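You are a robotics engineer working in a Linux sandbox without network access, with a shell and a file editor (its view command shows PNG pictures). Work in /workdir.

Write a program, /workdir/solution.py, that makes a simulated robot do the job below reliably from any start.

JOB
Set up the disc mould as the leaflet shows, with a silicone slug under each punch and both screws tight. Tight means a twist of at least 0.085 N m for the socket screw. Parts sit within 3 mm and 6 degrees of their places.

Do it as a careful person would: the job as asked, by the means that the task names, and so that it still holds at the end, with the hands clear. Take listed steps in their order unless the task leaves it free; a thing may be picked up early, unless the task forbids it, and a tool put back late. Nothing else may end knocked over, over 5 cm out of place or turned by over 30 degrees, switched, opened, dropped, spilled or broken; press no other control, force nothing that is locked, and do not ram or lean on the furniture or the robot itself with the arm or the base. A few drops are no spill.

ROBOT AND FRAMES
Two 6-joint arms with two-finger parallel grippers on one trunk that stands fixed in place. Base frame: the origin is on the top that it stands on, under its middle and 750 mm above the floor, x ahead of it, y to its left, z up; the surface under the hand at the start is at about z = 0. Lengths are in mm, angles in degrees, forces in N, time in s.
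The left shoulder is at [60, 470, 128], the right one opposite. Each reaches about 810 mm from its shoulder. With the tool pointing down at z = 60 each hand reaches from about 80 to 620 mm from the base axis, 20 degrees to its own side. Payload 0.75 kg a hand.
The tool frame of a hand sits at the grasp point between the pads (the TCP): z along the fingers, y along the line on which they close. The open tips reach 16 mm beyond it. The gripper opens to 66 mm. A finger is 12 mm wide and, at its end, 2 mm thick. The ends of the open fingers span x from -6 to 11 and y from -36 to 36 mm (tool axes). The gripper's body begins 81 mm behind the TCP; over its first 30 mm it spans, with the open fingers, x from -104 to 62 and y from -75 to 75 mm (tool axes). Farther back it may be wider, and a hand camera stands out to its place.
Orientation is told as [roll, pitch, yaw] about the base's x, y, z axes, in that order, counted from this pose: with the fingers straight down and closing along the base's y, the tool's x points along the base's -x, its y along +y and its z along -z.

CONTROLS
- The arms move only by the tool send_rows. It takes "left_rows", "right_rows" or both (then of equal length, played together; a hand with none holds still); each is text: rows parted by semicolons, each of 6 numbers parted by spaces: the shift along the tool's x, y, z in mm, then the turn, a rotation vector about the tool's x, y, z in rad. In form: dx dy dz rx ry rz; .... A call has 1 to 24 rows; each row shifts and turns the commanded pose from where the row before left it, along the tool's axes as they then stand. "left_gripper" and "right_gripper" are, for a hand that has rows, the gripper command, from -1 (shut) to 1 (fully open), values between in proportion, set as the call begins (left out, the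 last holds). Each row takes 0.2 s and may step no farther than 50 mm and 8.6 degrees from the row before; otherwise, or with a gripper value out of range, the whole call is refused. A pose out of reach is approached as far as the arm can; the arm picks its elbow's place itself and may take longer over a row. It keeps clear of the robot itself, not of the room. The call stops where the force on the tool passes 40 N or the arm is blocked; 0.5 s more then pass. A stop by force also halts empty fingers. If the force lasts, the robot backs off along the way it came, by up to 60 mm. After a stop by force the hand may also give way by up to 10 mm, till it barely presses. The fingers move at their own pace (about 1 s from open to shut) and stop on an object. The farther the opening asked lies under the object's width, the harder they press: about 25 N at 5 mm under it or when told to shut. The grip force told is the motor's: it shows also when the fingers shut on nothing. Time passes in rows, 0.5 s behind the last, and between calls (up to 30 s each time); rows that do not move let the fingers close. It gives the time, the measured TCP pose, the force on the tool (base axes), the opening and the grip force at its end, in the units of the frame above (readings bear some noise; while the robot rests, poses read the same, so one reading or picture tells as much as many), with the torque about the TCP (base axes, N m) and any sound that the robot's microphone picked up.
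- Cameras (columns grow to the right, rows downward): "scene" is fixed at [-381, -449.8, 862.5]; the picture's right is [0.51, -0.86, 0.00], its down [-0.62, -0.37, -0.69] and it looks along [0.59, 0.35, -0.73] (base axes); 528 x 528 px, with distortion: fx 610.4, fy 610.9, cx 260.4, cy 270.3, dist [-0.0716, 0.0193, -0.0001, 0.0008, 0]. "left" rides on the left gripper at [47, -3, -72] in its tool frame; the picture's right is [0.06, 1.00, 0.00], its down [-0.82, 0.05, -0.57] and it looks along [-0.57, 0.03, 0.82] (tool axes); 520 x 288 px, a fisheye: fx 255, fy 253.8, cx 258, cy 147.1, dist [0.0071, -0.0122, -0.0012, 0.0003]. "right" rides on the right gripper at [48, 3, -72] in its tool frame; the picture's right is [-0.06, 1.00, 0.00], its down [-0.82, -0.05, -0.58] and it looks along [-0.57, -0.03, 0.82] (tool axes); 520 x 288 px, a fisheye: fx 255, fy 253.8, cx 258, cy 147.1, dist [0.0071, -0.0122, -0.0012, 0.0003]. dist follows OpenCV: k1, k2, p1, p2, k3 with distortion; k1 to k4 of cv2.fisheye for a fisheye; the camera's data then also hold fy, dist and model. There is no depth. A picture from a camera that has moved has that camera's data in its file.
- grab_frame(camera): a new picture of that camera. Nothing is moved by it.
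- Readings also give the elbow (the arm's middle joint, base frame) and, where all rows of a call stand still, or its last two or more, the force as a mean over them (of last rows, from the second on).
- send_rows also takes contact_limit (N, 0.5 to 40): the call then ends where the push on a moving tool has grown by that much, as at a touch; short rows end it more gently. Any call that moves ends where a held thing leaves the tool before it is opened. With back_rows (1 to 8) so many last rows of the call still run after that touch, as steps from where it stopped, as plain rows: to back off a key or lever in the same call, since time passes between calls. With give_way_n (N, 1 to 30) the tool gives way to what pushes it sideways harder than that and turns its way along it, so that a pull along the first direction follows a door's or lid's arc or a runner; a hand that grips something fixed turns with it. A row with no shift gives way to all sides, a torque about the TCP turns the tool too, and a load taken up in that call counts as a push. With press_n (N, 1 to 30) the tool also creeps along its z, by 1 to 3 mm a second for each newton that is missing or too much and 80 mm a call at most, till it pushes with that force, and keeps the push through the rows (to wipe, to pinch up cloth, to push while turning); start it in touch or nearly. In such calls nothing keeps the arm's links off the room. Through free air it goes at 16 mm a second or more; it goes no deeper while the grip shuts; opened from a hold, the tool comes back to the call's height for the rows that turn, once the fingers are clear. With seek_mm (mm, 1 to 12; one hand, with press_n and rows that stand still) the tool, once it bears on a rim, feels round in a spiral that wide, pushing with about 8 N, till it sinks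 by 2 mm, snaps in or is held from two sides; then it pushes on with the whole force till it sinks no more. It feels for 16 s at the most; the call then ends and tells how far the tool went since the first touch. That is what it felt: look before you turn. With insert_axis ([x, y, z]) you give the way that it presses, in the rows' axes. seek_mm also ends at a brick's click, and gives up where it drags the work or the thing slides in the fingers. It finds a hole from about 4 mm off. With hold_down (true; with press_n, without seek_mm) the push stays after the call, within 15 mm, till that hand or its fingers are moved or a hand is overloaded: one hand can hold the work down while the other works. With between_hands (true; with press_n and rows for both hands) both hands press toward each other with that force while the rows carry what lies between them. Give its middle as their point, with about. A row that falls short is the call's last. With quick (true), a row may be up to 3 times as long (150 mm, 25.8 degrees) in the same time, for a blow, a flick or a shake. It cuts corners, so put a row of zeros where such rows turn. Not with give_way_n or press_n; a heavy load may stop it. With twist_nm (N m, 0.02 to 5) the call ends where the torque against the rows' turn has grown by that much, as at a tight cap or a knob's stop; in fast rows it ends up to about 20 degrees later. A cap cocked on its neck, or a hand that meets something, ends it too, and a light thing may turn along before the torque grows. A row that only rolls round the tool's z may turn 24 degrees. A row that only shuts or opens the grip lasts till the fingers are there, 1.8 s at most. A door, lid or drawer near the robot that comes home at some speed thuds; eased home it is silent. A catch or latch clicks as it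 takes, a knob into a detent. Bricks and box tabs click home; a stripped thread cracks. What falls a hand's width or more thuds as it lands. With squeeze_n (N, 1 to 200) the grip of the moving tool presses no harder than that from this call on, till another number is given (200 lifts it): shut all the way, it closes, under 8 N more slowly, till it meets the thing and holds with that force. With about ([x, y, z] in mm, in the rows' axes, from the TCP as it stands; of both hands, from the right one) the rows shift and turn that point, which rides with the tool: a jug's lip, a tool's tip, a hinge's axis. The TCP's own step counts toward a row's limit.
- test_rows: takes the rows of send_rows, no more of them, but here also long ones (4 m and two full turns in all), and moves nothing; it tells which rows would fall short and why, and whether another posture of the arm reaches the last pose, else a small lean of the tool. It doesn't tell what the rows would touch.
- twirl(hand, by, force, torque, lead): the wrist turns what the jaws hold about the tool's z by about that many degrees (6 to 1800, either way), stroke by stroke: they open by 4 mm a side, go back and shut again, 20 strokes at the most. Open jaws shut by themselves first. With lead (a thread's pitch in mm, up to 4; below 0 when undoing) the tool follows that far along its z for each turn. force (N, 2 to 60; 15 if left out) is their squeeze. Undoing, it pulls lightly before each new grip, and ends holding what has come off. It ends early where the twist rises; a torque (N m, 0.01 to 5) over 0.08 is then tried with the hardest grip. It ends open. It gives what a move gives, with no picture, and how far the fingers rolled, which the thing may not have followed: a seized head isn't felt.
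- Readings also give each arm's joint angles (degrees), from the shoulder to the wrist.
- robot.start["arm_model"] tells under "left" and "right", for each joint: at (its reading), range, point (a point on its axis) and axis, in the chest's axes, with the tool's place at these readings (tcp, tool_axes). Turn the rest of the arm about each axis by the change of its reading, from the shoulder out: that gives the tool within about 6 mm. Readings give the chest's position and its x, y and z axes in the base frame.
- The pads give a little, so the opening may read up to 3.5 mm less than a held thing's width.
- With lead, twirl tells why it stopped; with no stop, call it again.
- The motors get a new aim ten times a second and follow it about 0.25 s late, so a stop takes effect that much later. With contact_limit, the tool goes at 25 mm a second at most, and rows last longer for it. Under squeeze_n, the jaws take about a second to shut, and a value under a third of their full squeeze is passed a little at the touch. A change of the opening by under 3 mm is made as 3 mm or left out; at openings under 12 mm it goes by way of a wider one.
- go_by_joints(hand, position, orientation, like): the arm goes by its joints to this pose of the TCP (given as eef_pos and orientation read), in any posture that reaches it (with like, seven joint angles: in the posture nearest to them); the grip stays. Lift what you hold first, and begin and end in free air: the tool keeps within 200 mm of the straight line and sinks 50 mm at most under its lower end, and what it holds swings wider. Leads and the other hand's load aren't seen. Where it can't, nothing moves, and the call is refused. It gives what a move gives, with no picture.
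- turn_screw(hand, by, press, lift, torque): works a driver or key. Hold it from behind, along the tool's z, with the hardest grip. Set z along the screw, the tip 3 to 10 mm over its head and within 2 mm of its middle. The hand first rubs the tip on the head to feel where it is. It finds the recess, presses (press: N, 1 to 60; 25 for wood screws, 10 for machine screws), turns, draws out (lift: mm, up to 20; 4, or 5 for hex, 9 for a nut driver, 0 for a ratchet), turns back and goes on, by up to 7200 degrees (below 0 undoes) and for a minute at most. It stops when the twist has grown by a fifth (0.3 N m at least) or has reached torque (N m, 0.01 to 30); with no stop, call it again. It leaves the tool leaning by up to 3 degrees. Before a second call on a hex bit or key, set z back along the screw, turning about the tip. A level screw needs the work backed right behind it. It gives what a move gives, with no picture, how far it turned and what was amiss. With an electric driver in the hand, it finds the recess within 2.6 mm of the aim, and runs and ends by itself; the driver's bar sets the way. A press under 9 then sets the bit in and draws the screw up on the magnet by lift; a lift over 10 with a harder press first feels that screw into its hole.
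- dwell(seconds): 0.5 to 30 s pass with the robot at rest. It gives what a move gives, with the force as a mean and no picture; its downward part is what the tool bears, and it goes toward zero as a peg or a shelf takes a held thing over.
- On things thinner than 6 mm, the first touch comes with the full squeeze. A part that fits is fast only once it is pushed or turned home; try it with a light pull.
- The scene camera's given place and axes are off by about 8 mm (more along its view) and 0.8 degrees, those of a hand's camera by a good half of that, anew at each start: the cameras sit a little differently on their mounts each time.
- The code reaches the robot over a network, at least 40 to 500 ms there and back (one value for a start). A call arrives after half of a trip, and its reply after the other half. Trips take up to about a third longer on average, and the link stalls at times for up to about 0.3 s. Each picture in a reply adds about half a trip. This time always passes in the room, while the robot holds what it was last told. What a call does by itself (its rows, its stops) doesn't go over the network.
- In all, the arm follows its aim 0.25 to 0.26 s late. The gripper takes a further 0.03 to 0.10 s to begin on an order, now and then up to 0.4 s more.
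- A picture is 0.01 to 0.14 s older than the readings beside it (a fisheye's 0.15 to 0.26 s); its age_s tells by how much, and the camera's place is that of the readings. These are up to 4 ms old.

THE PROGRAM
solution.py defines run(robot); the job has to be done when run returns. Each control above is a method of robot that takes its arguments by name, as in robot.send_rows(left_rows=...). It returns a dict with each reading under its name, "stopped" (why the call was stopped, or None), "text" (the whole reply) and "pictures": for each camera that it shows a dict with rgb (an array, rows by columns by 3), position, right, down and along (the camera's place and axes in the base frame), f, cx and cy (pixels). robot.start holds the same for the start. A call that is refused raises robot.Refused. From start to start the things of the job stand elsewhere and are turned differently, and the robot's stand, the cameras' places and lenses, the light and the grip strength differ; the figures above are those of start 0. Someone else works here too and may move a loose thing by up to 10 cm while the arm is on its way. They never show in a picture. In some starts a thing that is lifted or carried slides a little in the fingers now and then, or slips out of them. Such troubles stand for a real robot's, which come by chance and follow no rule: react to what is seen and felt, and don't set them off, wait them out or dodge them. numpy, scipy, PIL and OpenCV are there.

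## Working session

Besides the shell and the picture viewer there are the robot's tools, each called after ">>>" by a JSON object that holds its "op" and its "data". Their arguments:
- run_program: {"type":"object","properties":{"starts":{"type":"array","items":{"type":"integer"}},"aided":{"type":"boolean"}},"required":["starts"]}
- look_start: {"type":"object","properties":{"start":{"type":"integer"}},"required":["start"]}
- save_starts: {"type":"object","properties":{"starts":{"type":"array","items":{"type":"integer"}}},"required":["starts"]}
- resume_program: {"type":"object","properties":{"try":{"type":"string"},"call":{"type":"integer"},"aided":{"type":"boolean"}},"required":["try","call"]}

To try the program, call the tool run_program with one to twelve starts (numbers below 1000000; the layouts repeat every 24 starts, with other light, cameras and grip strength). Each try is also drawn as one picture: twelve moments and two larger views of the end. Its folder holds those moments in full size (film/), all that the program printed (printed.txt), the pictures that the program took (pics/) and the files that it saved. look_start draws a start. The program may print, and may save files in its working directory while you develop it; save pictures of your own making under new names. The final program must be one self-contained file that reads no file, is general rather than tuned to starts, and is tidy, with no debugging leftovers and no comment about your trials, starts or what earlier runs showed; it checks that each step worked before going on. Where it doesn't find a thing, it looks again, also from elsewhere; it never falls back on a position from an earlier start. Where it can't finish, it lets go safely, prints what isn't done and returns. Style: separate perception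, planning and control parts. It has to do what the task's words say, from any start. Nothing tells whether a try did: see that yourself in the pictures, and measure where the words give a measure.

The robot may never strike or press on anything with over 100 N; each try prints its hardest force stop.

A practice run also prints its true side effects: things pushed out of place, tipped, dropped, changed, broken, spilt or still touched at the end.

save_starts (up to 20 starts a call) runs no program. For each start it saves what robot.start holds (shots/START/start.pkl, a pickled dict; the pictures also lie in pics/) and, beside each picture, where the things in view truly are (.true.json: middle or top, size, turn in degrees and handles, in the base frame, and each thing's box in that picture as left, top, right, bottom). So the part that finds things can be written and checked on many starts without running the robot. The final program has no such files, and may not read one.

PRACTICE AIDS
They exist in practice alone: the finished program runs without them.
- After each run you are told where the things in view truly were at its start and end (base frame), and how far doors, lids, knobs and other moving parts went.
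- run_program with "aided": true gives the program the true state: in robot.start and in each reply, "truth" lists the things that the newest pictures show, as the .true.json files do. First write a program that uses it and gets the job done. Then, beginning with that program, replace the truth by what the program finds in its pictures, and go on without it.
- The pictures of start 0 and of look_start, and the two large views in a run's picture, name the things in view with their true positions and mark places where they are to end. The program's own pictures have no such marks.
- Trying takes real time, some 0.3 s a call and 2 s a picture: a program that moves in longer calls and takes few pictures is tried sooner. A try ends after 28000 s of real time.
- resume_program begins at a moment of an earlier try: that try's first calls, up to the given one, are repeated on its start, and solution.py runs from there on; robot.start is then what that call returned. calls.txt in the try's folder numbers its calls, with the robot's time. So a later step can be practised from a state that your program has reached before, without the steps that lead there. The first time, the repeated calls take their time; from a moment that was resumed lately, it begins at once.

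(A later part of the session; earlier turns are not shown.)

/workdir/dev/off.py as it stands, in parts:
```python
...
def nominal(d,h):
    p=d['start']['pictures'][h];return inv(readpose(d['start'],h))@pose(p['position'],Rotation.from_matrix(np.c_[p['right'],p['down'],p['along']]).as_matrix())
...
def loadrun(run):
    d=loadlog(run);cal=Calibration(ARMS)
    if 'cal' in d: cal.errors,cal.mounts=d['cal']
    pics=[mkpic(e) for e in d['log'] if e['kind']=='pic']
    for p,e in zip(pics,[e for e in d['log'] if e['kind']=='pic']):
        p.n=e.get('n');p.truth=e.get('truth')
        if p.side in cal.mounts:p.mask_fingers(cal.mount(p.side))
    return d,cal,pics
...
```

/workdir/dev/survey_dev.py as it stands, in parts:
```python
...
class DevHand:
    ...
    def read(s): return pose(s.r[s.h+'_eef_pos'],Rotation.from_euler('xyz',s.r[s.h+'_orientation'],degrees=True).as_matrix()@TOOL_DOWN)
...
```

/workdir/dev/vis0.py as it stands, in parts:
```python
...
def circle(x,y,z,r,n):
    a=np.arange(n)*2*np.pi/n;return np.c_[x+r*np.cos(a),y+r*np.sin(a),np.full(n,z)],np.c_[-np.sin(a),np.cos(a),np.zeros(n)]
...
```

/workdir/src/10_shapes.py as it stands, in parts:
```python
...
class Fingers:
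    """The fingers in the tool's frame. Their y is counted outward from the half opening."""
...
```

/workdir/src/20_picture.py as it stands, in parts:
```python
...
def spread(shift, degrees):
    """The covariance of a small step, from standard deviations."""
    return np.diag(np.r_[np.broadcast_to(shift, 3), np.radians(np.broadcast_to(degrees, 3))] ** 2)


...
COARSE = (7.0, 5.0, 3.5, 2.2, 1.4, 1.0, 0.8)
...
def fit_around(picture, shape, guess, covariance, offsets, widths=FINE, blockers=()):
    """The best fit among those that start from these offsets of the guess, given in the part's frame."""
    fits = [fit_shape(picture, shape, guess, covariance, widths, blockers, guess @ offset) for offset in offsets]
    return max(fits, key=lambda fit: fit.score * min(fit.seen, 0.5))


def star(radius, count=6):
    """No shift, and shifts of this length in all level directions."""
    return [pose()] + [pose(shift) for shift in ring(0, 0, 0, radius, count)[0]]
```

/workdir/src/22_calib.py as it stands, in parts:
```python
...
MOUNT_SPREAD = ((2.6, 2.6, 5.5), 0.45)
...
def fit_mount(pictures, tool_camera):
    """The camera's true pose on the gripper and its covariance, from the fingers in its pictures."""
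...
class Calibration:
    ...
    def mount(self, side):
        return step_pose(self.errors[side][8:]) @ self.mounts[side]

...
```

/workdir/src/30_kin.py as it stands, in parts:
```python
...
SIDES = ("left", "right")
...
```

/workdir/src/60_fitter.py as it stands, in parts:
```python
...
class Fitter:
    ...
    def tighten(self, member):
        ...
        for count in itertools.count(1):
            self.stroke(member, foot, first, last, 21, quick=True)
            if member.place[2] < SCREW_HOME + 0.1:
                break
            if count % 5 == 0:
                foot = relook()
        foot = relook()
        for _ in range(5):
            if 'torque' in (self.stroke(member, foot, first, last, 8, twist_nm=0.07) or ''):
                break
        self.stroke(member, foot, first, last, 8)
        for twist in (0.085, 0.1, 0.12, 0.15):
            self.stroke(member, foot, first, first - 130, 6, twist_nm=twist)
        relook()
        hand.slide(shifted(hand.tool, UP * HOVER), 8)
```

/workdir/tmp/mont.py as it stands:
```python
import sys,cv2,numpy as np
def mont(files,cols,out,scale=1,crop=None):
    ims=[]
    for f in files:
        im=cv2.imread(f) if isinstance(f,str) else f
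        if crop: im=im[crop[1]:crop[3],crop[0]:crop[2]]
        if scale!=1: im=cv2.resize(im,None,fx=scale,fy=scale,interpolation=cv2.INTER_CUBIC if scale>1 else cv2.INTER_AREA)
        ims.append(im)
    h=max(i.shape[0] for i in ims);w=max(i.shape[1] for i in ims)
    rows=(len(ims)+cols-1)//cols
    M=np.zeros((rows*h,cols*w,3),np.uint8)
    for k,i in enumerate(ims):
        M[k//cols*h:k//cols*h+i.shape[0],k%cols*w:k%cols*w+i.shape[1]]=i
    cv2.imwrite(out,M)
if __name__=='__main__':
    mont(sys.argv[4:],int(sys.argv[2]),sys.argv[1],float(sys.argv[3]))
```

>>> {"op": "run_program", "data": {"starts": [1,2,3,4,5,6,7,8,9,10,11,12], "aided": true}}

```text
start 1: the program ran to its end; ended at 535 s after 445 calls; force stops 0; side effects: dm slug0 is still touched; picture: runs/023_start1/film.png
truly, at the start (base frame, mm): mould bolster middle [148.0, -19.0, 14.0], turned -93.0 degrees; cavity insert middle [8.0, 84.0, 20.0], turned -85.0 degrees; silicone slug middle [157.0, -190.0, 6.0], turned -99.0 degrees; brass punch middle [65.0, -106.0, 14.0], turned -105.0 degrees; cavity insert middle [-27.0, 186.0, 20.0], turned -94.0 degrees; silicone slug middle [218.0, -118.0, 6.0], turned -94.0 degrees; brass punch middle [92.0, -222.0, 14.0], turned -58.0 degrees; cavity insert middle [72.0, 352.0, 20.0], turned -115.0 degrees; silicone slug middle [146.0, -276.0, 6.0], turned -98.0 degrees; brass punch middle [78.0, -315.0, 14.0], turned -102.0 degrees; retainer plate middle [86.0, 232.0, 6.0], turned -106.0 degrees; press plate middle [195.0, 223.0, 6.0], turned -107.0 degrees; guide pillar middle [221.0, -258.0, 44.0], turned -94.0 degrees; guide pillar middle [217.0, -308.0, 44.0], turned -94.0 degrees; stem thermometer middle [213.0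, -366.0, 28.0], turned -94.0 degrees; socket screw middle [224.0, -210.0, 26.0], turned -94.0 degrees
truly, at the end (base frame, mm): mould bolster middle [148.0, -19.0, 14.0], turned -93.0 degrees; cavity insert middle [149.0, -8.0, 30.0], turned 148.0 degrees; silicone slug middle [159.0, -192.0, 84.0], turned -99.0 degrees; brass punch middle [65.0, -106.0, 14.0], turned -105.0 degrees; cavity insert middle [147.0, -44.0, 30.0], turned -65.0 degrees; silicone slug middle [218.0, -118.0, 6.0], turned -94.0 degrees; brass punch middle [92.0, -222.0, 14.0], turned -58.0 degrees; cavity insert middle [151.0, 28.0, 30.0], turned -122.0 degrees; silicone slug middle [146.0, -276.0, 6.0], turned -98.0 degrees; brass punch middle [78.0, -315.0, 14.0], turned -102.0 degrees; retainer plate middle [149.0, -8.0, 34.0], turned -93.0 degrees; press plate middle [195.0, 223.0, 6.0], turned -107.0 degrees; guide pillar middle [221.0, -258.0, 44.0], turned -94.0 degrees; guide pillar middle [217.0, -308.0, 44.0], turned -94.0 degrees; stem thermometer middle [213.0, -366.0, 28.0], turned -94.0 degrees; socket screw middle [227.0, -169.0, 26.0], turned -94.0 degrees
4 screw the fingers have missed the screw
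4 screw the fingers have missed the screw
4 screw the fingers have missed the screw
5 screw the fingers have missed the screw
5 screw the fingers have missed the screw
5 screw the fingers have missed the screw
6 slug the slug lies askew in the hand
END 6 slug the slug lies askew in the hand

start 2: the program ran to its end; ended at 249 s after 152 calls; force stops 0; side effects: none; picture: runs/023_start2/film.png
truly, at the start (base frame, mm): mould bolster middle [136.0, -58.0, 14.0], turned -81.0 degrees; cavity insert middle [29.0, 103.0, 20.0], turned -113.0 degrees; silicone slug middle [322.0, -91.0, 6.0], turned -83.0 degrees; brass punch middle [132.0, -233.0, 14.0], turned -115.0 degrees; cavity insert middle [60.0, 173.0, 20.0], turned -102.0 degrees; silicone slug middle [193.0, -267.0, 6.0], turned -107.0 degrees; brass punch middle [151.0, -295.0, 14.0], turned -96.0 degrees; cavity insert middle [3.0, 203.0, 20.0], turned -97.0 degrees; silicone slug middle [178.0, -344.0, 6.0], turned -75.0 degrees; brass punch middle [104.0, -317.0, 14.0], turned -90.0 degrees; retainer plate middle [156.0, 231.0, 6.0], turned -65.0 degrees; press plate middle [285.0, 152.0, 6.0], turned -86.0 degrees; guide pillar middle [296.0, -321.0, 44.0], turned -77.0 degrees; guide pillar middle [308.0, -370.0, 44.0], turned -77.0 degrees; stem thermometer middle [321.0, -426.0, 28.0], turned -77.0 degrees; socket screw middle [275.0, -234.0, 26.0], turned -77.0 degrees
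truly, at the end (base frame, mm): mould bolster middle [136.0, -58.0, 14.0], turned -81.0 degrees; cavity insert middle [29.0, 103.0, 20.0], turned -113.0 degrees; silicone slug middle [322.0, -91.0, 6.0], turned -83.0 degrees; brass punch middle [132.0, -233.0, 14.0], turned -115.0 degrees; cavity insert middle [60.0, 173.0, 20.0], turned -102.0 degrees; silicone slug middle [193.0, -267.0, 6.0], turned -107.0 degrees; brass punch middle [151.0, -295.0, 14.0], turned -96.0 degrees; cavity insert middle [3.0, 203.0, 20.0], turned -97.0 degrees; silicone slug middle [178.0, -344.0, 6.0], turned -75.0 degrees; brass punch middle [104.0, -317.0, 14.0], turned -90.0 degrees; retainer plate middle [156.0, 231.0, 6.0], turned -65.0 degrees; press plate middle [285.0, 152.0, 6.0], turned -86.0 degrees; guide pillar middle [296.0, -321.0, 44.0], turned -77.0 degrees; guide pillar middle [308.0, -370.0, 44.0], turned -77.0 degrees; stem thermometer middle [321.0, -426.0, 28.0], turned -77.0 degrees; socket screw middle [275.0, -234.0, 26.0], turned -77.0 degrees
END  the bolster is not in sight

start 3: the program ran to its end; ended at 66 s after 54 calls; force stops 0; side effects: none; picture: runs/023_start3/film.png
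truly, at the start (base frame, mm): mould bolster middle [152.0, -58.0, 14.0], turned -79.0 degrees; cavity insert middle [29.0, 114.0, 20.0], turned -80.0 degrees; silicone slug middle [193.0, -191.0, 6.0], turned -109.0 degrees; brass punch middle [22.0, -127.0, 14.0], turned -117.0 degrees; cavity insert middle [4.0, 195.0, 20.0], turned -90.0 degrees; silicone slug middle [167.0, -276.0, 6.0], turned -101.0 degrees; brass punch middle [142.0, -230.0, 14.0], turned -95.0 degrees; cavity insert middle [34.0, 284.0, 20.0], turned -109.0 degrees; silicone slug middle [276.0, -374.0, 6.0], turned -81.0 degrees; brass punch middle [116.0, -322.0, 14.0], turned -86.0 degrees; retainer plate middle [128.0, 193.0, 6.0], turned -105.0 degrees; press plate middle [272.0, 227.0, 6.0], turned -119.0 degrees; guide pillar middle [263.0, -197.0, 44.0], turned -98.0 degrees; guide pillar middle [257.0, -247.0, 44.0], turned -98.0 degrees; stem thermometer middle [249.0, -305.0, 28.0], turned -98.0 degrees; socket screw middle [275.0, -108.0, 26.0], turned -98.0 degrees
truly, at the end (base frame, mm): mould bolster middle [152.0, -58.0, 14.0], turned -79.0 degrees; cavity insert middle [29.0, 114.0, 20.0], turned -80.0 degrees; silicone slug middle [193.0, -191.0, 6.0], turned -109.0 degrees; brass punch middle [22.0, -127.0, 14.0], turned -117.0 degrees; cavity insert middle [4.0, 195.0, 20.0], turned -90.0 degrees; silicone slug middle [167.0, -276.0, 6.0], turned -101.0 degrees; brass punch middle [142.0, -230.0, 14.0], turned -95.0 degrees; cavity insert middle [34.0, 284.0, 20.0], turned -109.0 degrees; silicone slug middle [276.0, -374.0, 6.0], turned -81.0 degrees; brass punch middle [116.0, -322.0, 14.0], turned -86.0 degrees; retainer plate middle [128.0, 193.0, 6.0],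 turned -105.0 degrees; press plate middle [272.0, 227.0, 6.0], turned -119.0 degrees; guide pillar middle [263.0, -197.0, 44.0], turned -98.0 degrees; guide pillar middle [257.0, -247.0, 44.0], turned -98.0 degrees; stem thermometer middle [249.0, -305.0, 28.0], turned -98.0 degrees; socket screw middle [275.0, -108.0, 26.0], turned -98.0 degrees
END  the hand camera does not show the fingers

start 4: the program ran to its end; ended at 911 s after 606 calls; force stops 0; side effects: dm slug2 is still touched; picture: runs/023_start4/film.png
truly, at the start (base frame, mm): mould bolster middle [190.0, -39.0, 14.0], turned -77.0 degrees; cavity insert middle [-5.0, 119.0, 20.0], turned -94.0 degrees; silicone slug middle [154.0, -258.0, 6.0], turned -85.0 degrees; brass punch middle [95.0, -199.0, 14.0], turned -80.0 degrees; cavity insert middle [61.0, 94.0, 20.0], turned -80.0 degrees; silicone slug middle [94.0, -247.0, 6.0], turned -107.0 degrees; brass punch middle [108.0, -292.0, 14.0], turned -63.0 degrees; cavity insert middle [-5.0, 166.0, 20.0], turned -90.0 degrees; silicone slug middle [204.0, -313.0, 6.0], turned -122.0 degrees; brass punch middle [125.0, -354.0, 14.0], turned -83.0 degrees; retainer plate middle [136.0, 227.0, 6.0], turned -96.0 degrees; press plate middle [238.0, 187.0, 6.0], turned -110.0 degrees; guide pillar middle [301.0, -296.0, 44.0], turned -87.0 degrees; guide pillar middle [304.0, -345.0, 44.0], turned -87.0 degrees; stem thermometer middle [307.0, -403.0, 28.0], turned -87.0 degrees; socket screw middle [296.0, -206.0, 26.0], turned -87.0 degrees
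truly, at the end (base frame, mm): mould bolster middle [190.0, -39.0, 14.0], turned -77.0 degrees; cavity insert middle [188.0, -27.0, 30.0], turned -129.0 degrees; silicone slug middle [179.0, 9.0, 36.0], turned -77.0 degrees; brass punch middle [95.0, -199.0, 14.0], turned -80.0 degrees; cavity insert middle [179.0, 8.0, 30.0], turned -133.0 degrees; silicone slug middle [94.0, -247.0, 6.0], turned -107.0 degrees; brass punch middle [108.0, -292.0, 14.0], turned -63.0 degrees; cavity insert middle [196.0, -62.0, 30.0], turned -68.0 degrees; silicone slug middle [201.0, -313.0, 82.0], turned -122.0 degrees; brass punch middle [125.0, -354.0, 14.0], turned -83.0 degrees; retainer plate middle [188.0, -27.0, 34.0], turned -76.0 degrees; press plate middle [238.0, 187.0, 6.0], turned -110.0 degrees; guide pillar middle [304.0, -345.0, 44.0], turned -87.0 degrees; stem thermometer middle [307.0, -403.0, 28.0], turned -87.0 degrees; socket screw middle [159.0, 36.0, 33.0], turned -69.0 degrees; socket screw middle [298.0, -248.0, 26.0], turned -89.0 degrees
0 insert the insert is not where it was
3 retainer plate the retainer plate has slipped out
5 screw the right arm was stopped: stopped in row 3 (right hand): th
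5 screw the fingers have missed the screw
5 screw the fingers have missed the screw
7 slug the slug lies askew in the hand
END 7 slug the slug lies askew in the hand

start 5: the program ran to its end; ended at 1595 s after 1030 calls; force stops 0; side effects: none; picture: runs/023_start5/film.png
truly, at the start (base frame, mm): mould bolster middle [213.0, -67.0, 14.0], turned -90.0 degrees; cavity insert middle [22.0, 91.0, 20.0], turned -124.0 degrees; silicone slug middle [145.0, -238.0, 6.0], turned -62.0 degrees; brass punch middle [103.0, -121.0, 14.0], turned -52.0 degrees; cavity insert middle [-11.0, 182.0, 20.0], turned -65.0 degrees; silicone slug middle [221.0, -193.0, 6.0], turned -94.0 degrees; brass punch middle [134.0, -293.0, 14.0], turned -110.0 degrees; cavity insert middle [52.0, 248.0, 20.0], turned -63.0 degrees; silicone slug middle [243.0, -278.0, 6.0], turned -123.0 degrees; brass punch middle [82.0, -339.0, 14.0], turned -85.0 degrees; retainer plate middle [160.0, 132.0, 6.0], turned -77.0 degrees; press plate middle [295.0, 213.0, 6.0], turned -67.0 degrees; guide pillar middle [295.0, -250.0, 44.0], turned -88.0 degrees; guide pillar middle [297.0, -300.0, 44.0], turned -88.0 degrees; stem thermometer middle [299.0, -358.0, 28.0], turned -88.0 degrees; socket screw middle [292.0, -160.0, 26.0], turned -88.0 degrees
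truly, at the end (base frame, mm): mould bolster middle [213.0, -66.0, 14.0], turned -90.0 degrees; brass punch middle [267.0, 22.0, 11.0], turned -115.0 degrees; retainer plate middle [213.0, -54.0, 34.0], turned -90.0 degrees; press plate middle [213.0, -55.0, 74.0], turned -90.0 degrees; guide pillar middle [227.0, 14.0, 50.0], turned -59.0 degrees; guide pillar middle [200.0, -122.0, 50.0], turned -50.0 degrees; stem thermometer middle [213.0, -154.0, 34.0], turned -34.0 degrees; socket screw middle [201.0, 14.0, 33.0], turned -143.0 degrees; pin holder middle [296.0, -260.0, 13.0], turned -88.0 degrees; leaflet middle [500.0, -109.0, 133.0], turned -80.0 degrees; key rest middle [4.0, -189.0, 8.0], turned -103.0 degrees; hex key middle [9.0, -170.0, 19.0], turned -103.0 degrees
3 retainer plate the left arm was stopped: stopped in row 7 (left hand): the 
14 press plate the left arm was stopped: stopped in row 5 (left hand): the

start 6: the program ran to its end; ended at 35 s after 28 calls; force stops 0; side effects: none; picture: runs/023_start6/film.png
truly, at the start (base frame, mm): mould bolster middle [151.0, -43.0, 14.0], turned -76.0 degrees; cavity insert middle [30.0, 108.0, 20.0], turned -91.0 degrees; silicone slug middle [338.0, -136.0, 6.0], turned -58.0 degrees; brass punch middle [59.0, -122.0, 14.0], turned -88.0 degrees; cavity insert middle [6.0, 183.0, 20.0], turned -85.0 degrees; silicone slug middle [144.0, -320.0, 6.0], turned -81.0 degrees; brass punch middle [35.0, -184.0, 14.0], turned -62.0 degrees; cavity insert middle [51.0, 257.0, 20.0], turned -87.0 degrees; silicone slug middle [98.0, -313.0, 6.0], turned -109.0 degrees; brass punch middle [249.0, -287.0, 14.0], turned -67.0 degrees; retainer plate middle [158.0, 181.0,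 6.0], turned -71.0 degrees; press plate middle [287.0, 124.0, 6.0], turned -100.0 degrees; guide pillar middle [330.0, -286.0, 44.0], turned -91.0 degrees; guide pillar middle [329.0, -336.0, 44.0], turned -91.0 degrees; stem thermometer middle [327.0, -394.0, 28.0], turned -91.0 degrees; socket screw middle [332.0, -196.0, 26.0], turned -91.0 degrees
truly, at the end (base frame, mm): mould bolster middle [151.0, -43.0, 14.0], turned -76.0 degrees; cavity insert middle [30.0, 108.0, 20.0], turned -91.0 degrees; silicone slug middle [338.0, -136.0, 6.0], turned -58.0 degrees; brass punch middle [59.0, -122.0, 14.0], turned -88.0 degrees; cavity insert middle [6.0, 183.0, 20.0], turned -85.0 degrees; silicone slug middle [144.0, -320.0, 6.0], turned -81.0 degrees; brass punch middle [35.0, -184.0, 14.0], turned -62.0 degrees; cavity insert middle [51.0, 257.0, 20.0], turned -87.0 degrees; silicone slug middle [98.0, -313.0, 6.0], turned -109.0 degrees; brass punch middle [249.0, -287.0, 14.0], turned -67.0 degrees; retainer plate middle [158.0, 181.0, 6.0], turned -71.0 degrees; press plate middle [287.0, 124.0, 6.0], turned -100.0 degrees; guide pillar middle [330.0, -286.0, 44.0], turned -91.0 degrees; guide pillar middle [329.0, -336.0, 44.0], turned -91.0 degrees; stem thermometer middle [327.0, -394.0, 28.0], turned -91.0 degrees; socket screw middle [332.0, -196.0, 26.0], turned -91.0 degrees
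END  the hand camera does not show the fingers

start 7: the program ran to its end; ended at 1193 s after 1000 calls; force stops 0; side effects: none; picture: runs/023_start7/film.png
truly, at the start (base frame, mm): mould bolster middle [140.0, -82.0, 14.0], turned -120.0 degrees; cavity insert middle [14.0, 95.0, 20.0], turned -124.0 degrees; silicone slug middle [254.0, -186.0, 6.0], turned -66.0 degrees; brass punch middle [248.0, -231.0, 14.0], turned -86.0 degrees; cavity insert middle [46.0, 185.0, 20.0], turned -81.0 degrees; silicone slug middle [152.0, -228.0, 6.0], turned -79.0 degrees; brass punch middle [109.0, -250.0, 14.0], turned -119.0 degrees; cavity insert middle [38.0, 246.0, 20.0], turned -102.0 degrees; silicone slug middle [150.0, -273.0, 6.0], turned -85.0 degrees; brass punch middle [113.0, -343.0, 14.0], turned -99.0 degrees; retainer plate middle [130.0, 151.0, 6.0], turned -104.0 degrees; press plate middle [233.0, 231.0, 6.0], turned -99.0 degrees; guide pillar middle [312.0, -306.0, 44.0], turned -88.0 degrees; guide pillar middle [314.0, -356.0, 44.0], turned -88.0 degrees; stem thermometer middle [316.0, -414.0, 28.0], turned -88.0 degrees; socket screw middle [308.0, -216.0, 26.0], turned -88.0 degrees
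truly, at the end (base frame, mm): mould bolster middle [140.0, -82.0, 14.0], turned -120.0 degrees; cavity insert middle [164.0, -40.0, 30.0], turned -154.0 degrees; cavity insert middle [128.0, -102.0, 30.0], turned -64.0 degrees; cavity insert middle [146.0, -71.0, 30.0], turned -102.0 degrees; retainer plate middle [146.0, -71.0, 34.0], turned -121.0 degrees; press plate middle [146.0, -70.0, 74.0], turned -120.0 degrees; guide pillar middle [191.0, -19.0, 50.0], turned -53.0 degrees; guide pillar middle [100.0, -123.0, 50.0], turned -64.0 degrees; stem thermometer middle [96.0, -157.0, 34.0], turned -42.0 degrees; socket screw middle [169.0, -6.0, 33.0], turned -94.0 degrees; socket screw middle [123.0, -137.0, 33.0], turned 131.0 degrees; pin holder middle [312.0, -316.0, 13.0], turned -88.0 degrees; key rest middle [43.0, -282.0, 8.0], turned -80.0 degrees; hex key middle [39.0, -262.0, 19.0], turned -80.0 degrees; leaflet middle [442.0, 71.0, 133.0], turned -80.0 degrees
4 screw the screw is not where it was

start 8: the program ran to its end; ended at 57 s after 54 calls; force stops 0; side effects: none; picture: runs/023_start8/film.png
truly, at the start (base frame, mm): mould bolster middle [166.0, 29.0, 14.0], turned -88.0 degrees; cavity insert middle [72.0, 83.0, 20.0], turned -127.0 degrees; silicone slug middle [159.0, -158.0, 6.0], turned -95.0 degrees; brass punch middle [117.0, -122.0, 14.0], turned -71.0 degrees; cavity insert middle [67.0, 200.0, 20.0], turned -122.0 degrees; silicone slug middle [141.0, -219.0, 6.0], turned -97.0 degrees; brass punch middle [196.0, -113.0, 14.0], turned -75.0 degrees; cavity insert middle [59.0, 322.0, 20.0], turned -52.0 degrees; silicone slug middle [95.0, -170.0, 6.0], turned -93.0 degrees; brass punch middle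 [99.0, -269.0, 14.0], turned -71.0 degrees; retainer plate middle [135.0, 280.0, 6.0], turned -94.0 degrees; press plate middle [252.0, 267.0, 6.0], turned -92.0 degrees; guide pillar middle [297.0, -271.0, 44.0], turned -91.0 degrees; guide pillar middle [296.0, -321.0, 44.0], turned -91.0 degrees; stem thermometer middle [295.0, -379.0, 28.0], turned -91.0 degrees; socket screw middle [298.0, -181.0, 26.0], turned -91.0 degrees
truly, at the end (base frame, mm): mould bolster middle [166.0, 29.0, 14.0], turned -88.0 degrees; cavity insert middle [72.0, 83.0, 20.0], turned -127.0 degrees; silicone slug middle [159.0, -158.0, 6.0], turned -95.0 degrees; brass punch middle [117.0, -122.0, 14.0], turned -71.0 degrees; cavity insert middle [67.0, 200.0, 20.0], turned -122.0 degrees; silicone slug middle [141.0, -219.0, 6.0], turned -97.0 degrees; brass punch middle [196.0, -113.0, 14.0], turned -75.0 degrees; cavity insert middle [59.0, 322.0, 20.0], turned -52.0 degrees; silicone slug middle [95.0, -170.0, 6.0], turned -93.0 degrees; brass punch middle [99.0, -269.0, 14.0], turned -71.0 degrees; retainer plate middle [135.0, 280.0, 6.0], turned -94.0 degrees; press plate middle [252.0, 267.0, 6.0], turned -92.0 degrees; guide pillar middle [297.0, -271.0, 44.0], turned -91.0 degrees; guide pillar middle [296.0, -321.0, 44.0], turned -91.0 degrees; stem thermometer middle [295.0, -379.0, 28.0], turned -91.0 degrees; socket screw middle [298.0, -181.0, 26.0], turned -91.0 degrees
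END  the hand camera does not show the fingers

start 9: the program ran to its end; ended at 253 s after 195 calls; force stops 0; side effects: dm retainer is still touched; picture: runs/023_start9/film.png
truly, at the start (base frame, mm): mould bolster middle [165.0, -73.0, 14.0], turned -124.0 degrees; cavity insert middle [67.0, 128.0, 20.0], turned -96.0 degrees; silicone slug middle [301.0, -155.0, 6.0], turned -110.0 degrees; brass punch middle [151.0, -212.0, 14.0], turned -89.0 degrees; cavity insert middle [-4.0, 205.0, 20.0], turned -111.0 degrees; silicone slug middle [134.0, -317.0, 6.0], turned -121.0 degrees; brass punch middle [43.0, -307.0, 14.0], turned -78.0 degrees; cavity insert middle [49.0, 290.0, 20.0], turned -100.0 degrees; silicone slug middle [200.0, -240.0, 6.0], turned -98.0 degrees; brass punch middle [122.0, -262.0, 14.0], turned -101.0 degrees; retainer plate middle [151.0, 209.0, 6.0], turned -107.0 degrees; press plate middle [259.0, 199.0, 6.0], turned -102.0 degrees; guide pillar middle [279.0, -335.0, 44.0], turned -87.0 degrees; guide pillar middle [282.0, -385.0, 44.0], turned -87.0 degrees; stem thermometer middle [285.0, -443.0, 28.0], turned -87.0 degrees; socket screw middle [274.0, -245.0, 26.0], turned -87.0 degrees
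truly, at the end (base frame, mm): mould bolster middle [165.0, -73.0, 14.0], turned -124.0 degrees; cavity insert middle [192.0, -34.0, 30.0], turned -100.0 degrees; silicone slug middle [301.0, -155.0, 6.0], turned -110.0 degrees; brass punch middle [151.0, -212.0, 14.0], turned -89.0 degrees; cavity insert middle [151.0, -93.0, 30.0], turned -85.0 degrees; silicone slug middle [134.0, -317.0, 6.0], turned -121.0 degrees; brass punch middle [43.0, -307.0, 14.0], turned -78.0 degrees; cavity insert middle [172.0, -63.0, 30.0], turned -106.0 degrees; silicone slug middle [200.0, -240.0, 6.0], turned -98.0 degrees; brass punch middle [122.0, -262.0, 14.0], turned -101.0 degrees; retainer plate middle [146.0, 216.0, 88.0], turned -108.0 degrees; press plate middle [259.0, 199.0, 6.0], turned -102.0 degrees; guide pillar middle [279.0, -335.0, 44.0], turned -87.0 degrees; guide pillar middle [282.0, -385.0, 44.0], turned -87.0 degrees; stem thermometer middle [285.0, -443.0, 28.0], turned -87.0 degrees; socket screw middle [274.0, -245.0, 26.0], turned -87.0 degrees
3 retainer plate the retainer plate lies askew in the hand
END 3 retainer plate the retainer plate lies askew in the hand

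start 10: the program ran to its end; ended at 29 s after 28 calls; force stops 0; side effects: none; picture: runs/023_start10/film.png
truly, at the start (base frame, mm): mould bolster middle [165.0, -27.0, 14.0], turned -94.0 degrees; cavity insert middle [83.0, 37.0, 20.0], turned -94.0 degrees; silicone slug middle [108.0, -243.0, 6.0], turned -56.0 degrees; brass punch middle [77.0, -150.0, 14.0], turned -115.0 degrees; cavity insert middle [78.0, 195.0, 20.0], turned -130.0 degrees; silicone slug middle [214.0, -180.0, 6.0], turned -64.0 degrees; brass punch middle [162.0, -187.0, 14.0], turned -100.0 degrees; cavity insert middle [20.0, 269.0, 20.0], turned -74.0 degrees; silicone slug middle [195.0, -268.0, 6.0], turned -64.0 degrees; brass punch middle [1.0, -274.0, 14.0], turned -73.0 degrees; retainer plate middle [151.0, 174.0, 6.0], turned -85.0 degrees; press plate middle [271.0, 194.0, 6.0], turned -88.0 degrees; guide pillar middle [282.0, -322.0, 44.0], turned -88.0 degrees; guide pillar middle [284.0, -372.0, 44.0], turned -88.0 degrees; stem thermometer middle [286.0, -430.0, 28.0], turned -88.0 degrees; socket screw middle [279.0, -232.0, 26.0], turned -88.0 degrees
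truly, at the end (base frame, mm): mould bolster middle [165.0, -27.0, 14.0], turned -94.0 degrees; cavity insert middle [83.0, 37.0, 20.0], turned -94.0 degrees; silicone slug middle [108.0, -243.0, 6.0], turned -56.0 degrees; brass punch middle [77.0, -150.0, 14.0], turned -115.0 degrees; cavity insert middle [78.0, 195.0, 20.0], turned -130.0 degrees; silicone slug middle [214.0, -180.0, 6.0], turned -64.0 degrees; brass punch middle [162.0, -187.0, 14.0], turned -100.0 degrees; cavity insert middle [20.0, 269.0, 20.0], turned -74.0 degrees; silicone slug middle [195.0, -268.0, 6.0], turned -64.0 degrees; brass punch middle [1.0, -274.0, 14.0], turned -73.0 degrees; retainer plate middle [151.0, 174.0, 6.0], turned -85.0 degrees; press plate middle [271.0, 194.0, 6.0], turned -88.0 degrees; guide pillar middle [282.0, -322.0, 44.0], turned -88.0 degrees; guide pillar middle [284.0, -372.0, 44.0], turned -88.0 degrees; stem thermometer middle [286.0, -430.0, 28.0], turned -88.0 degrees; socket screw middle [279.0, -232.0, 26.0], turned -88.0 degrees
END  the hand camera does not show the fingers

start 11: the program ran to its end; ended at 972 s after 749 calls; force stops 0; side effects: dm slug1 is still touched; picture: runs/023_start11/film.png
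truly, at the start (base frame, mm): mould bolster middle [202.0, -65.0, 14.0], turned -92.0 degrees; cavity insert middle [47.0, 83.0, 20.0], turned -129.0 degrees; silicone slug middle [120.0, -201.0, 6.0], turned -53.0 degrees; brass punch middle [105.0, -148.0, 14.0], turned -97.0 degrees; cavity insert middle [86.0, 200.0, 20.0], turned -91.0 degrees; silicone slug middle [197.0, -199.0, 6.0], turned -88.0 degrees; brass punch middle [-1.0, -187.0, 14.0], turned -95.0 degrees; cavity insert middle [33.0, 212.0, 20.0], turned -72.0 degrees; silicone slug middle [158.0, -374.0, 6.0], turned -65.0 degrees; brass punch middle [241.0, -280.0, 14.0], turned -84.0 degrees; retainer plate middle [149.0, 133.0, 6.0], turned -94.0 degrees; press plate middle [277.0, 133.0, 6.0], turned -116.0 degrees; guide pillar middle [310.0, -247.0, 44.0], turned -80.0 degrees; guide pillar middle [318.0, -297.0, 44.0], turned -80.0 degrees; stem thermometer middle [328.0, -354.0, 28.0], turned -80.0 degrees; socket screw middle [295.0, -159.0, 26.0], turned -80.0 degrees
truly, at the end (base frame, mm): mould bolster middle [202.0, -65.0, 14.0], turned -92.0 degrees; cavity insert middle [202.0, -89.0, 30.0], turned -126.0 degrees; brass punch middle [105.0, -148.0, 14.0], turned -97.0 degrees; cavity insert middle [203.0, -53.0, 30.0], turned -124.0 degrees; silicone slug middle [198.0, -197.0, 83.0], turned -89.0 degrees; brass punch middle [-1.0, -187.0, 14.0], turned -95.0 degrees; cavity insert middle [204.0, -17.0, 30.0], turned -58.0 degrees; silicone slug middle [158.0, -374.0, 6.0], turned -65.0 degrees; brass punch middle [241.0, -280.0, 14.0], turned -84.0 degrees; retainer plate middle [204.0, -53.0, 34.0], turned -92.0 degrees; press plate middle [277.0, 133.0, 6.0], turned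 -116.0 degrees; guide pillar middle [310.0, -247.0, 44.0], turned -80.0 degrees; guide pillar middle [318.0, -297.0, 44.0], turned -80.0 degrees; stem thermometer middle [328.0, -354.0, 28.0], turned -80.0 degrees; socket screw middle [192.0, 15.0, 33.0], turned -107.0 degrees; socket screw middle [260.0, -110.0, 4.0], turned -51.0 degrees
7 slug the slug lies askew in the hand
END 7 slug the slug lies askew in the hand

start 12: the program ran to its end; ended at 1078 s after 762 calls; force stops 1, the hardest at 40 N; side effects: dm slug1 is still touched; picture: runs/023_start12/film.png
truly, at the start (base frame, mm): mould bolster middle [138.0, -34.0, 14.0], turned -104.0 degrees; cavity insert middle [-60.0, 71.0, 20.0], turned -113.0 degrees; silicone slug middle [120.0, -169.0, 6.0], turned -79.0 degrees; brass punch middle [39.0, -102.0, 14.0], turned -74.0 degrees; cavity insert middle [2.0, 92.0, 20.0], turned -120.0 degrees; silicone slug middle [65.0, -262.0, 6.0], turned -74.0 degrees; brass punch middle [216.0, -216.0, 14.0], turned -82.0 degrees; cavity insert middle [-61.0, 254.0, 20.0], turned -91.0 degrees; silicone slug middle [230.0, -306.0, 6.0], turned -92.0 degrees; brass punch middle [43.0, -218.0, 14.0], turned -69.0 degrees; retainer plate middle [75.0, 256.0, 6.0], turned -89.0 degrees; press plate middle [185.0, 195.0, 6.0], turned -73.0 degrees; guide pillar middle [275.0, -145.0, 44.0], turned -95.0 degrees; guide pillar middle [271.0, -195.0, 44.0], turned -95.0 degrees; stem thermometer middle [266.0, -253.0, 28.0], turned -95.0 degrees; socket screw middle [283.0, -55.0, 26.0], turned -95.0 degrees
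truly, at the end (base frame, mm): mould bolster middle [139.0, -34.0, 14.0], turned -103.0 degrees; cavity insert middle [150.0, 12.0, 30.0], turned -13.0 degrees; silicone slug middle [141.0, -23.0, 50.0], turned -73.0 degrees; brass punch middle [39.0, -102.0, 14.0], turned -74.0 degrees; cavity insert middle [141.0, -23.0, 30.0], turned 45.0 degrees; silicone slug middle [134.0, -56.0, 93.0], turned -118.0 degrees; brass punch middle [216.0, -216.0, 14.0], turned -82.0 degrees; cavity insert middle [133.0, -58.0, 30.0], turned -57.0 degrees; silicone slug middle [150.0, 12.0, 51.0], turned -59.0 degrees; brass punch middle [43.0, -218.0, 14.0], turned -69.0 degrees; retainer plate middle [141.0, -23.0, 34.0], turned -104.0 degrees; press plate middle [185.0, 195.0, 6.0], turned -73.0 degrees; guide pillar middle [275.0, -145.0, 44.0], turned -95.0 degrees; guide pillar middle [271.0, -195.0, 44.0], turned -95.0 degrees; stem thermometer middle [266.0, -253.0, 28.0], turned -95.0 degrees; socket screw middle [138.0, -92.0, 33.0], turned 0.0 degrees
8 slug the right arm was stopped: stopped in row 1 (right hand): th
END 8 slug the right arm was stopped: stopped in row 1 (right hand): th
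```

```bash
cd /workdir
cat > tmp/f1.py <<'E'
exec(open('/workdir/dev/off.py').read())
ims=[]
for s in (2,3,6,8,10,7):
    d,cal,pics=loadrun('023_start%d'%s)
    for h in SIDES:
        P=[p for p in pics if p.side==h][:4]
        if not P: continue
        for p in P: p.clear[:]=0;cv2.circle(p.clear,(260,144),256,1,-1);p.clear[:3]=p.clear[-3:]=0
        tc=nominal(d,h);cov=spread(*MOUNT_SPREAD)
        fits=[fit_around(p,Fingers(p.opening),inv(tc),cov,star(3.5),COARSE) for p in P]
        print(s,h,[('%.2f'%f.score,(inv(f.pose)-tc)[:3,3].round(1).tolist()) for f in fits],P[0].opening)
E
python tmp/f1.py; grep -n "look()" src/60_fitter.py | head -3
```

```text
2 left [('0.93', [-3.6, 2.6, -1.6]), ('0.93', [-3.7, 2.6, -1.7]), ('0.95', [-3.7, 2.6, -1.6]), ('0.92', [-3.7, 2.6, -1.6])] 66.0
2 right [('0.88', [3.1, 0.2, -7.5]), ('0.84', [3.0, 0.2, -7.5]), ('0.85', [3.0, 0.3, -7.4]), ('0.94', [3.1, 0.2, -7.5])] 66.0
3 left [('0.87', [2.6, 1.1, -8.7]), ('0.95', [2.7, 1.2, -8.5]), ('0.97', [2.7, 1.2, -8.4]), ('0.93', [2.6, 1.2, -8.5])] 66.0
3 right [('0.92', [6.6, -6.2, -0.7]), ('0.89', [6.7, -6.0, -0.6]), ('0.69', [3.3, -0.7, 8.6]), ('0.92', [6.7, -6.0, -0.6])] 66.0
6 left [('0.93', [0.4, -0.1, -0.2]), ('0.94', [0.5, -0.2, -0.3]), ('0.95', [0.5, -0.0, -0.1]), ('0.93', [0.5, -0.2, -0.2])] 66.0
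8 left [('0.93', [-1.2, 3.5, 4.2]), ('0.90', [-1.2, 3.3, 4.3]), ('0.95', [-1.1, 3.4, 4.4]), ('0.90', [-1.2, 3.4, 4.4])] 66.0
8 right [('0.86', [-0.4, 0.4, 1.9]), ('0.83', [-0.5, 0.3, 1.9]), ('0.87', [-0.5, 0.6, 1.9]), ('0.90', [-0.5, 0.4, 2.0])] 66.0
10 left [('0.96', [-0.4, -0.4, 0.5]), ('0.96', [-0.5, -0.4, 0.4]), ('0.96', [-0.5, -0.4, 0.4]), ('0.96', [-0.4, -0.5, 0.5])] 66.0
7 left [('0.95', [-4.4, -0.0, -1.2]), ('0.93', [-4.4, -0.1, -1.3]), ('0.95', [-4.3, 0.0, -1.2]), ('0.94', [-4.3, -0.0, -1.1])] 65.9
7 right [('0.89', [1.8, -0.0, -4.3]), ('0.90', [1.8, -0.1, -4.3]), ('0.83', [1.8, 0.1, -4.4]), ('0.95', [1.8, -0.1, -4.3])] 65.9
62:                pictures.append(hand.look())
143:        seen = bench.see_spare(hand.look(), part, 6.0)
146:            seen = bench.see_spare(hand.look(), part, 2.0)
```

```bash
cd /workdir && cat > tmp/f2.py <<'E'
exec(open('/workdir/dev/off.py').read())
for s in (1,2,4,5,7,9,11,12):
    d,cal,pics=loadrun('023_start%d'%s);o=[]
    for h in SIDES:
        P=[p for p in pics if p.side==h][:4]
        for p in P: p.clear[:]=0;cv2.circle(p.clear,(260,144),256,1,-1);p.clear[:3]=p.clear[-3:]=0
        m,c=fit_mount(P,nominal(d,h));o+=[h,(m-nominal(d,h))[:3,3].round(1),(cal.mount(h)-m)[:3,3].round(1)]
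    print(s,*o)
E
python tmp/f2.py; for s in 1 4 5 7 9 11 12; do echo "--- $s"; grep -h 'stroke\|turn ' runs/023_start$s/notes.txt | grep -v "quick" | sed 's/stopped in row [0-9]* ([a-z]* hand): the//; s/twist_nm//' | cut -c1-90; done
```

```text
1 left [-0.4  4.   5.1] [ 0.9  0.4 -1.3] right [-5.3 -2.1  9. ] [  2.5  -0.  -10.2]
2 left [-3.7  2.6 -1.6] [-0.1  0.3 -0. ] right [ 3.1  0.2 -7.5] [-2.2  1.1  5.1]
4 left [-2.6  1.9 -1.3] [-0.   0.1  0. ] right [ 7.3  0.6 -1.2] [  1.4   3.5 -13. ]
5 left [-4.1 -0.6 -6.1] [-0.3  0.5 -0.2] right [ 1.4  3.2 -5. ] [ 0.1 -0.4 -0.1]
7 left [-4.4 -0.  -1.2] [ 0.1  1.2 -0.3] right [ 1.8 -0.  -4.3] [-0.1 -0.3  0.1]
9 left [-3.7 -1.9  0.2] [ 0.4  1.4 -0.5] right [3.4 1.9 1.2] [-0.5  0.4  0.9]
11 left [0.2 3.9 0.6] [ 0.3  0.3 -0.4] right [-0.3  3.3  0. ] [ 0.5 -1.1 -1.2]
12 left [ 5.6 -1.4 -1.4] [-0.2 -0.4  0.8] right [ 3.2  1.8 -1.5] [ 0.1 -0.   0. ]
--- 1
--- 4
 446  turn left 43.27735369818228 -196.72264630181772
 520   stroke {'': 0.07} (8.7, 22.7) 8.4 lag -0.00 turned 75  torque grew by the amount as
 528   stroke {} (8.7, 23.1) 9.0 lag 1.08 turned 239 None
 533   stroke {'': 0.085} (9.0, 23.5) 8.7 lag 1.04 turned 129 None
 541   stroke {'': 0.1} (9.0, 23.4) 8.7 lag 1.13 turned 129 None
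 546   stroke {'': 0.12} (8.7, 23.2) 8.7 lag 0.76 turned 130 None
 554   stroke {'': 0.15} (9.0, 23.1) 8.7 lag 0.77 turned 130 None
--- 5
 404  turn left 47.3832098742043 -192.61679012579572
 476   stroke {'': 0.07} (8.7, 27.7) 8.7 lag -0.00 turned 123  torque grew by the amount a
 485   stroke {} (9.0, 27.8) 9.0 lag 1.94 turned 239 None
 493   stroke {'': 0.085} (9.0, 28.0) 9.0 lag 1.64 turned 129 None
 498   stroke {'': 0.1} (8.7, 28.3) 9.0 lag 1.63 turned 129 None
 503   stroke {'': 0.12} (8.7, 27.9) 8.7 lag -0.00 turned 62  torque grew by the amount as
 508   stroke {'': 0.15} (8.7, 28.1) 9.0 lag 1.40 turned 130 None
 517  turn right 184.27710177601108 -55.722898223988935
 592   stroke {'': 0.07} (8.4, 27.3) 8.7 lag 0.00 turned 75  torque grew by the amount ask
 601   stroke {} (8.4, 28.3) 8.4 lag 1.35 turned 239 None
 607   stroke {'': 0.085} (8.4, 27.8) 8.4 lag 0.00 turned 10  torque grew by the amount as
 613   stroke {'': 0.1} (8.4, 27.9) 8.4 lag 1.55 turned 129 None
 619   stroke {'': 0.12} (8.4, 27.5) 8.4 lag 1.41 turned 129 None
 625   stroke {'': 0.15} (8.7, 28.3) 8.4 lag 1.41 turned 129 None
--- 7
 320  turn right 196.72990105391403 -43.27009894608598
 383   stroke {'': 0.07} (8.6, 33.1) 8.6 lag 0.00 turned 21  torque grew by the amount ask
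 392   stroke {} (8.3, 33.4) 8.6 lag 1.77 turned 239 None
 399   stroke {'': 0.085} (8.6, 33.3) 8.6 lag 0.00 turned 28  torque grew by the amount as
 404   stroke {'': 0.1} (8.6, 33.3) 8.6 lag 0.00 turned 32  torque grew by the amount aske
 409   stroke {'': 0.12} (8.6, 32.5) 8.3 lag 0.00 turned 24  torque grew by the amount ask
 414   stroke {'': 0.15} (8.6, 33.1) 8.6 lag 1.36 turned 129 None
 421  turn right 200.09588454442448 -39.90411545557552
 489   stroke {'': 0.07} (8.6, 33.1) 8.3 lag 0.89 turned 239 None
 495   stroke {'': 0.07} (8.3, 32.9) 8.6 lag 0.00 turned 38  torque grew by the amount ask
 502   stroke {} (9.0, 33.5) 9.0 lag 2.10 turned 238 None
 507   stroke {'': 0.085} (9.0, 32.9) 9.0 lag 1.46 turned 129 None
 515   stroke {'': 0.1} (9.0, 33.1) 9.0 lag 0.00 turned 68  torque grew by the amount aske
 520   stroke {'': 0.12} (9.0, 33.0) 9.0 lag 1.49 turned 129 None
 526   stroke {'': 0.15} (8.6, 33.0) 9.0 lag 1.23 turned 129 None
--- 9
--- 11
 430  turn left 46.138799729346715 -193.86120027065328
 503   stroke {'': 0.07} (8.4, 27.0) 8.7 lag -0.00 turned 73  torque grew by the amount as
 511   stroke {} (8.4, 27.4) 8.4 lag 1.97 turned 238 None
 516   stroke {'': 0.085} (8.4, 27.0) 8.4 lag 1.49 turned 129 None
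 523   stroke {'': 0.1} (8.4, 27.1) 8.7 lag -0.00 turned 23  torque grew by the amount ask
 531   stroke {'': 0.12} (8.4, 27.1) 8.7 lag -0.00 turned 17  torque grew by the amount as
 539   stroke {'': 0.15} (8.4, 26.7) 8.4 lag 1.58 turned 129 None
 548  turn right 185.73359855451832 -54.26640144548168
 612   stroke {'': 0.07} (0.0, 21.2) 0.0 lag 0.50 turned 239 None
 621   stroke {'': 0.07} (0.0, 21.3) 0.0 lag 0.52 turned 239 None
 627   stroke {'': 0.07} (0.0, 21.1) 0.0 lag 0.59 turned 239 None
 634   stroke {'': 0.07} (0.0, 20.9) 0.0 lag 0.92 turned 239 None
 640   stroke {'': 0.07} (0.0, 21.1) 0.0 lag 0.62 turned 239 None
 646   stroke {} (0.0, 21.5) 0.0 lag 1.06 turned 239 None
 654   stroke {'': 0.085} (0.0, 21.3) 0.0 lag 1.11 turned 130 None
 660   stroke {'': 0.1} (0.0, 21.5) 0.0 lag 1.01 turned 130 None
 665   stroke {'': 0.12} (0.0, 21.2) 0.0 lag 0.91 turned 130 None
 670   stroke {'': 0.15} (0.0, 21.2) 0.0 lag 0.54 turned 130 None
--- 12
 457  turn left 40.93824694878961 -199.0617530512104
 526   stroke {'': 0.07} (8.2, 31.2) 8.6 lag -0.00 turned 46  torque grew by the amount as
 535   stroke {} (9.0, 30.8) 8.6 lag 1.28 turned 239 None
 543   stroke {'': 0.085} (8.6, 31.2) 8.6 lag -0.00 turned 4  torque grew by the amount as
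 548   stroke {'': 0.1} (8.6, 31.4) 8.6 lag -0.00 turned 3  torque grew by the amount aske
 553   stroke {'': 0.12} (8.6, 31.5) 9.0 lag 1.29 turned 129 None
 558   stroke {'': 0.15} (8.6, 31.2) 9.0 lag 1.05 turned 129 None
 567  turn right 198.7520912250722 -41.24790877492781
 634   stroke {'': 0.07} (8.6, 30.5) 8.6 lag 0.00 turned 52  torque grew by the amount ask
 642   stroke {} (8.6, 30.6) 9.0 lag 1.89 turned 239 None
 647   stroke {'': 0.085} (8.6, 30.8) 9.0 lag 1.88 turned 129 None
 652   stroke {'': 0.1} (8.6, 31.0) 9.0 lag 0.00 turned 4  torque grew by the amount asked
 657   stroke {'': 0.12} (8.6, 31.2) 9.0 lag 1.66 turned 129 None
 665   stroke {'': 0.15} (8.6, 30.9) 8.6 lag 1.98 turned 129 None
```

```bash
cd /workdir && for r in 022_start0 023_start4 023_start5 023_start7 023_start11 023_start12; do echo "--- $r"; grep -h '  screw \| turn \|check.*26.0, 52' runs/$r/notes.txt | sed 's/\[ *-\?[0-9.]* *-\?[0-9.]* *-\?[0-9.]* *\]//' | awk '{ $3="";$4="";print}' | cut -c1-110; done
```

```text
--- 022_start0
263 check   [ 0.15 0.1 -0.46 -0.23 0.41 -0. ] [([26.0, 52.0], 0, -70.0)]
348 turn   -198.86633743870834
351 screw   26.0 [([26.0, 52.0], 0, -70.0)]
398 screw   23.33333333333333 [([23.0, 49.0], 0, 73.0)]
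443 screw   20.666666666666657 [([21.0, 47.0], 0, -162.0)]
529 turn   -55.21408998848632
532 screw   26.0 []
579 screw   23.33333333333333 []
622 screw   20.666666666666657 []
--- 023_start4
350 check   [ 0.17 0.08 -0.19 -0.39 0.12 0. ] [([26.0, 52.0], 0, -64.0)]
446 turn   -196.72264630181772
449 screw   26.0 [([26.0, 52.0], 0, -64.0)]
484 screw   22.66666666666666 [([23.0, 49.0], 0, -170.0)]
514 screw   20.0 [([20.0, 46.0], 0, -41.0)]
559 screw   20.0 [([20.0, 46.0], 0, -69.0)]
--- 023_start5
368 check   [ 0. -0. -0.23 0.05 -0.29 -0. ] [([26.0, 52.0], 0, -76.0)]
404 turn   -192.61679012579572
407 screw   26.0 [([26.0, 52.0], 0, -76.0)]
444 screw   22.66666666666666 [([23.0, 49.0], 0, 163.0)]
470 screw   20.0 [([20.0, 46.0], 0, -81.0)]
513 screw   20.0 [([20.0, 46.0], 0, -144.0)]
517 turn   -55.722898223988935
520 screw   26.0 []
559 screw   22.66666666666666 []
587 screw   20.0 []
630 screw   20.0 []
--- 023_start7
288 check   [ 0.01 0.05 -0.7 -0.15 -0.11 0. ] [([26.0, 52.0], 0, -70.0)]
320 turn   -43.27009894608598
323 screw   26.0 [([26.0, 52.0], 0, -70.0)]
354 screw   22.66666666666666 [([23.0, 49.0], 0, 175.0)]
380 screw   20.0 [([20.0, 46.0], 0, -61.0)]
419 screw   20.0 [([20.0, 46.0], 0, -94.0)]
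421 turn   -39.90411545557552
424 screw   26.0 []
454 screw   22.66666666666666 []
485 screw   20.0 []
531 screw   20.0 []
--- 023_start11
396 check   [-0.04 -0.11 0.39 0.36 -0.33 0. ] [([26.0, 52.0], 0, -71.0)]
430 turn   -193.86120027065328
433 screw   26.0 [([26.0, 52.0], 0, -71.0)]
470 screw   22.66666666666666 [([23.0, 49.0], 0, -170.0)]
497 screw   20.0 [([20.0, 46.0], 0, -45.0)]
544 screw   20.0 [([20.0, 46.0], 0, -110.0)]
548 turn   -54.26640144548168
551 screw   26.0 []
583 screw   22.66666666666666 []
607 screw   20.0 []
675 screw   20.0 []
--- 023_start12
454 check   [-0.12 0.13 -1.54 -0.24 -0.17 0. ] [([26.0, 52.0], 0, 7.0)]
457 turn   -199.0617530512104
460 screw   26.0 []
491 screw   22.66666666666666 []
521 screw   20.0 []
563 screw   20.0 []
567 turn   -41.24790877492781
570 screw   26.0 [([26.0, 52.0], 0, 7.0)]
605 screw   22.66666666666666 [([23.0, 49.0], 0, -123.0)]
630 screw   20.0 [([20.0, 46.0], 0, 10.0)]
670 screw   20.0 [([20.0, 46.0], 0, 0.0)]
```

```bash
cd /workdir
python - <<'E'
import json,glob,pickle
seen=0
for s in (5,7):
    d=pickle.load(open(f'/workdir/runs/023_start{s}/log.pkl','rb'))
    for e in d['log']:
        if e['kind']=='pic':
            for t in e['truth']:
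                if 'key' in t['name'] and seen<2: print(s,e['n'],t);seen+=1
for f in sorted(glob.glob('/workdir/shots/*/pics/*scene.true.json'),key=lambda f:int(f.split('/')[3])):
    T=json.load(open(f));T=T if isinstance(T,list) else T.get('things',T)
    print(f.split('/')[3],[(t['name'],t['centre'],t['yaw']) for t in T if 'key' in t['name']],end='; ')
E
```

```text
0 []; 1 []; 2 []; 3 []; 4 []; 5 []; 6 []; 7 []; 8 []; 9 []; 10 []; 11 []; 12 []; 13 []; 14 []; 15 []; 16 []; 17 []; 18 []; 19 []; 20 []; 21 []; 22 []; 23 []; 
```

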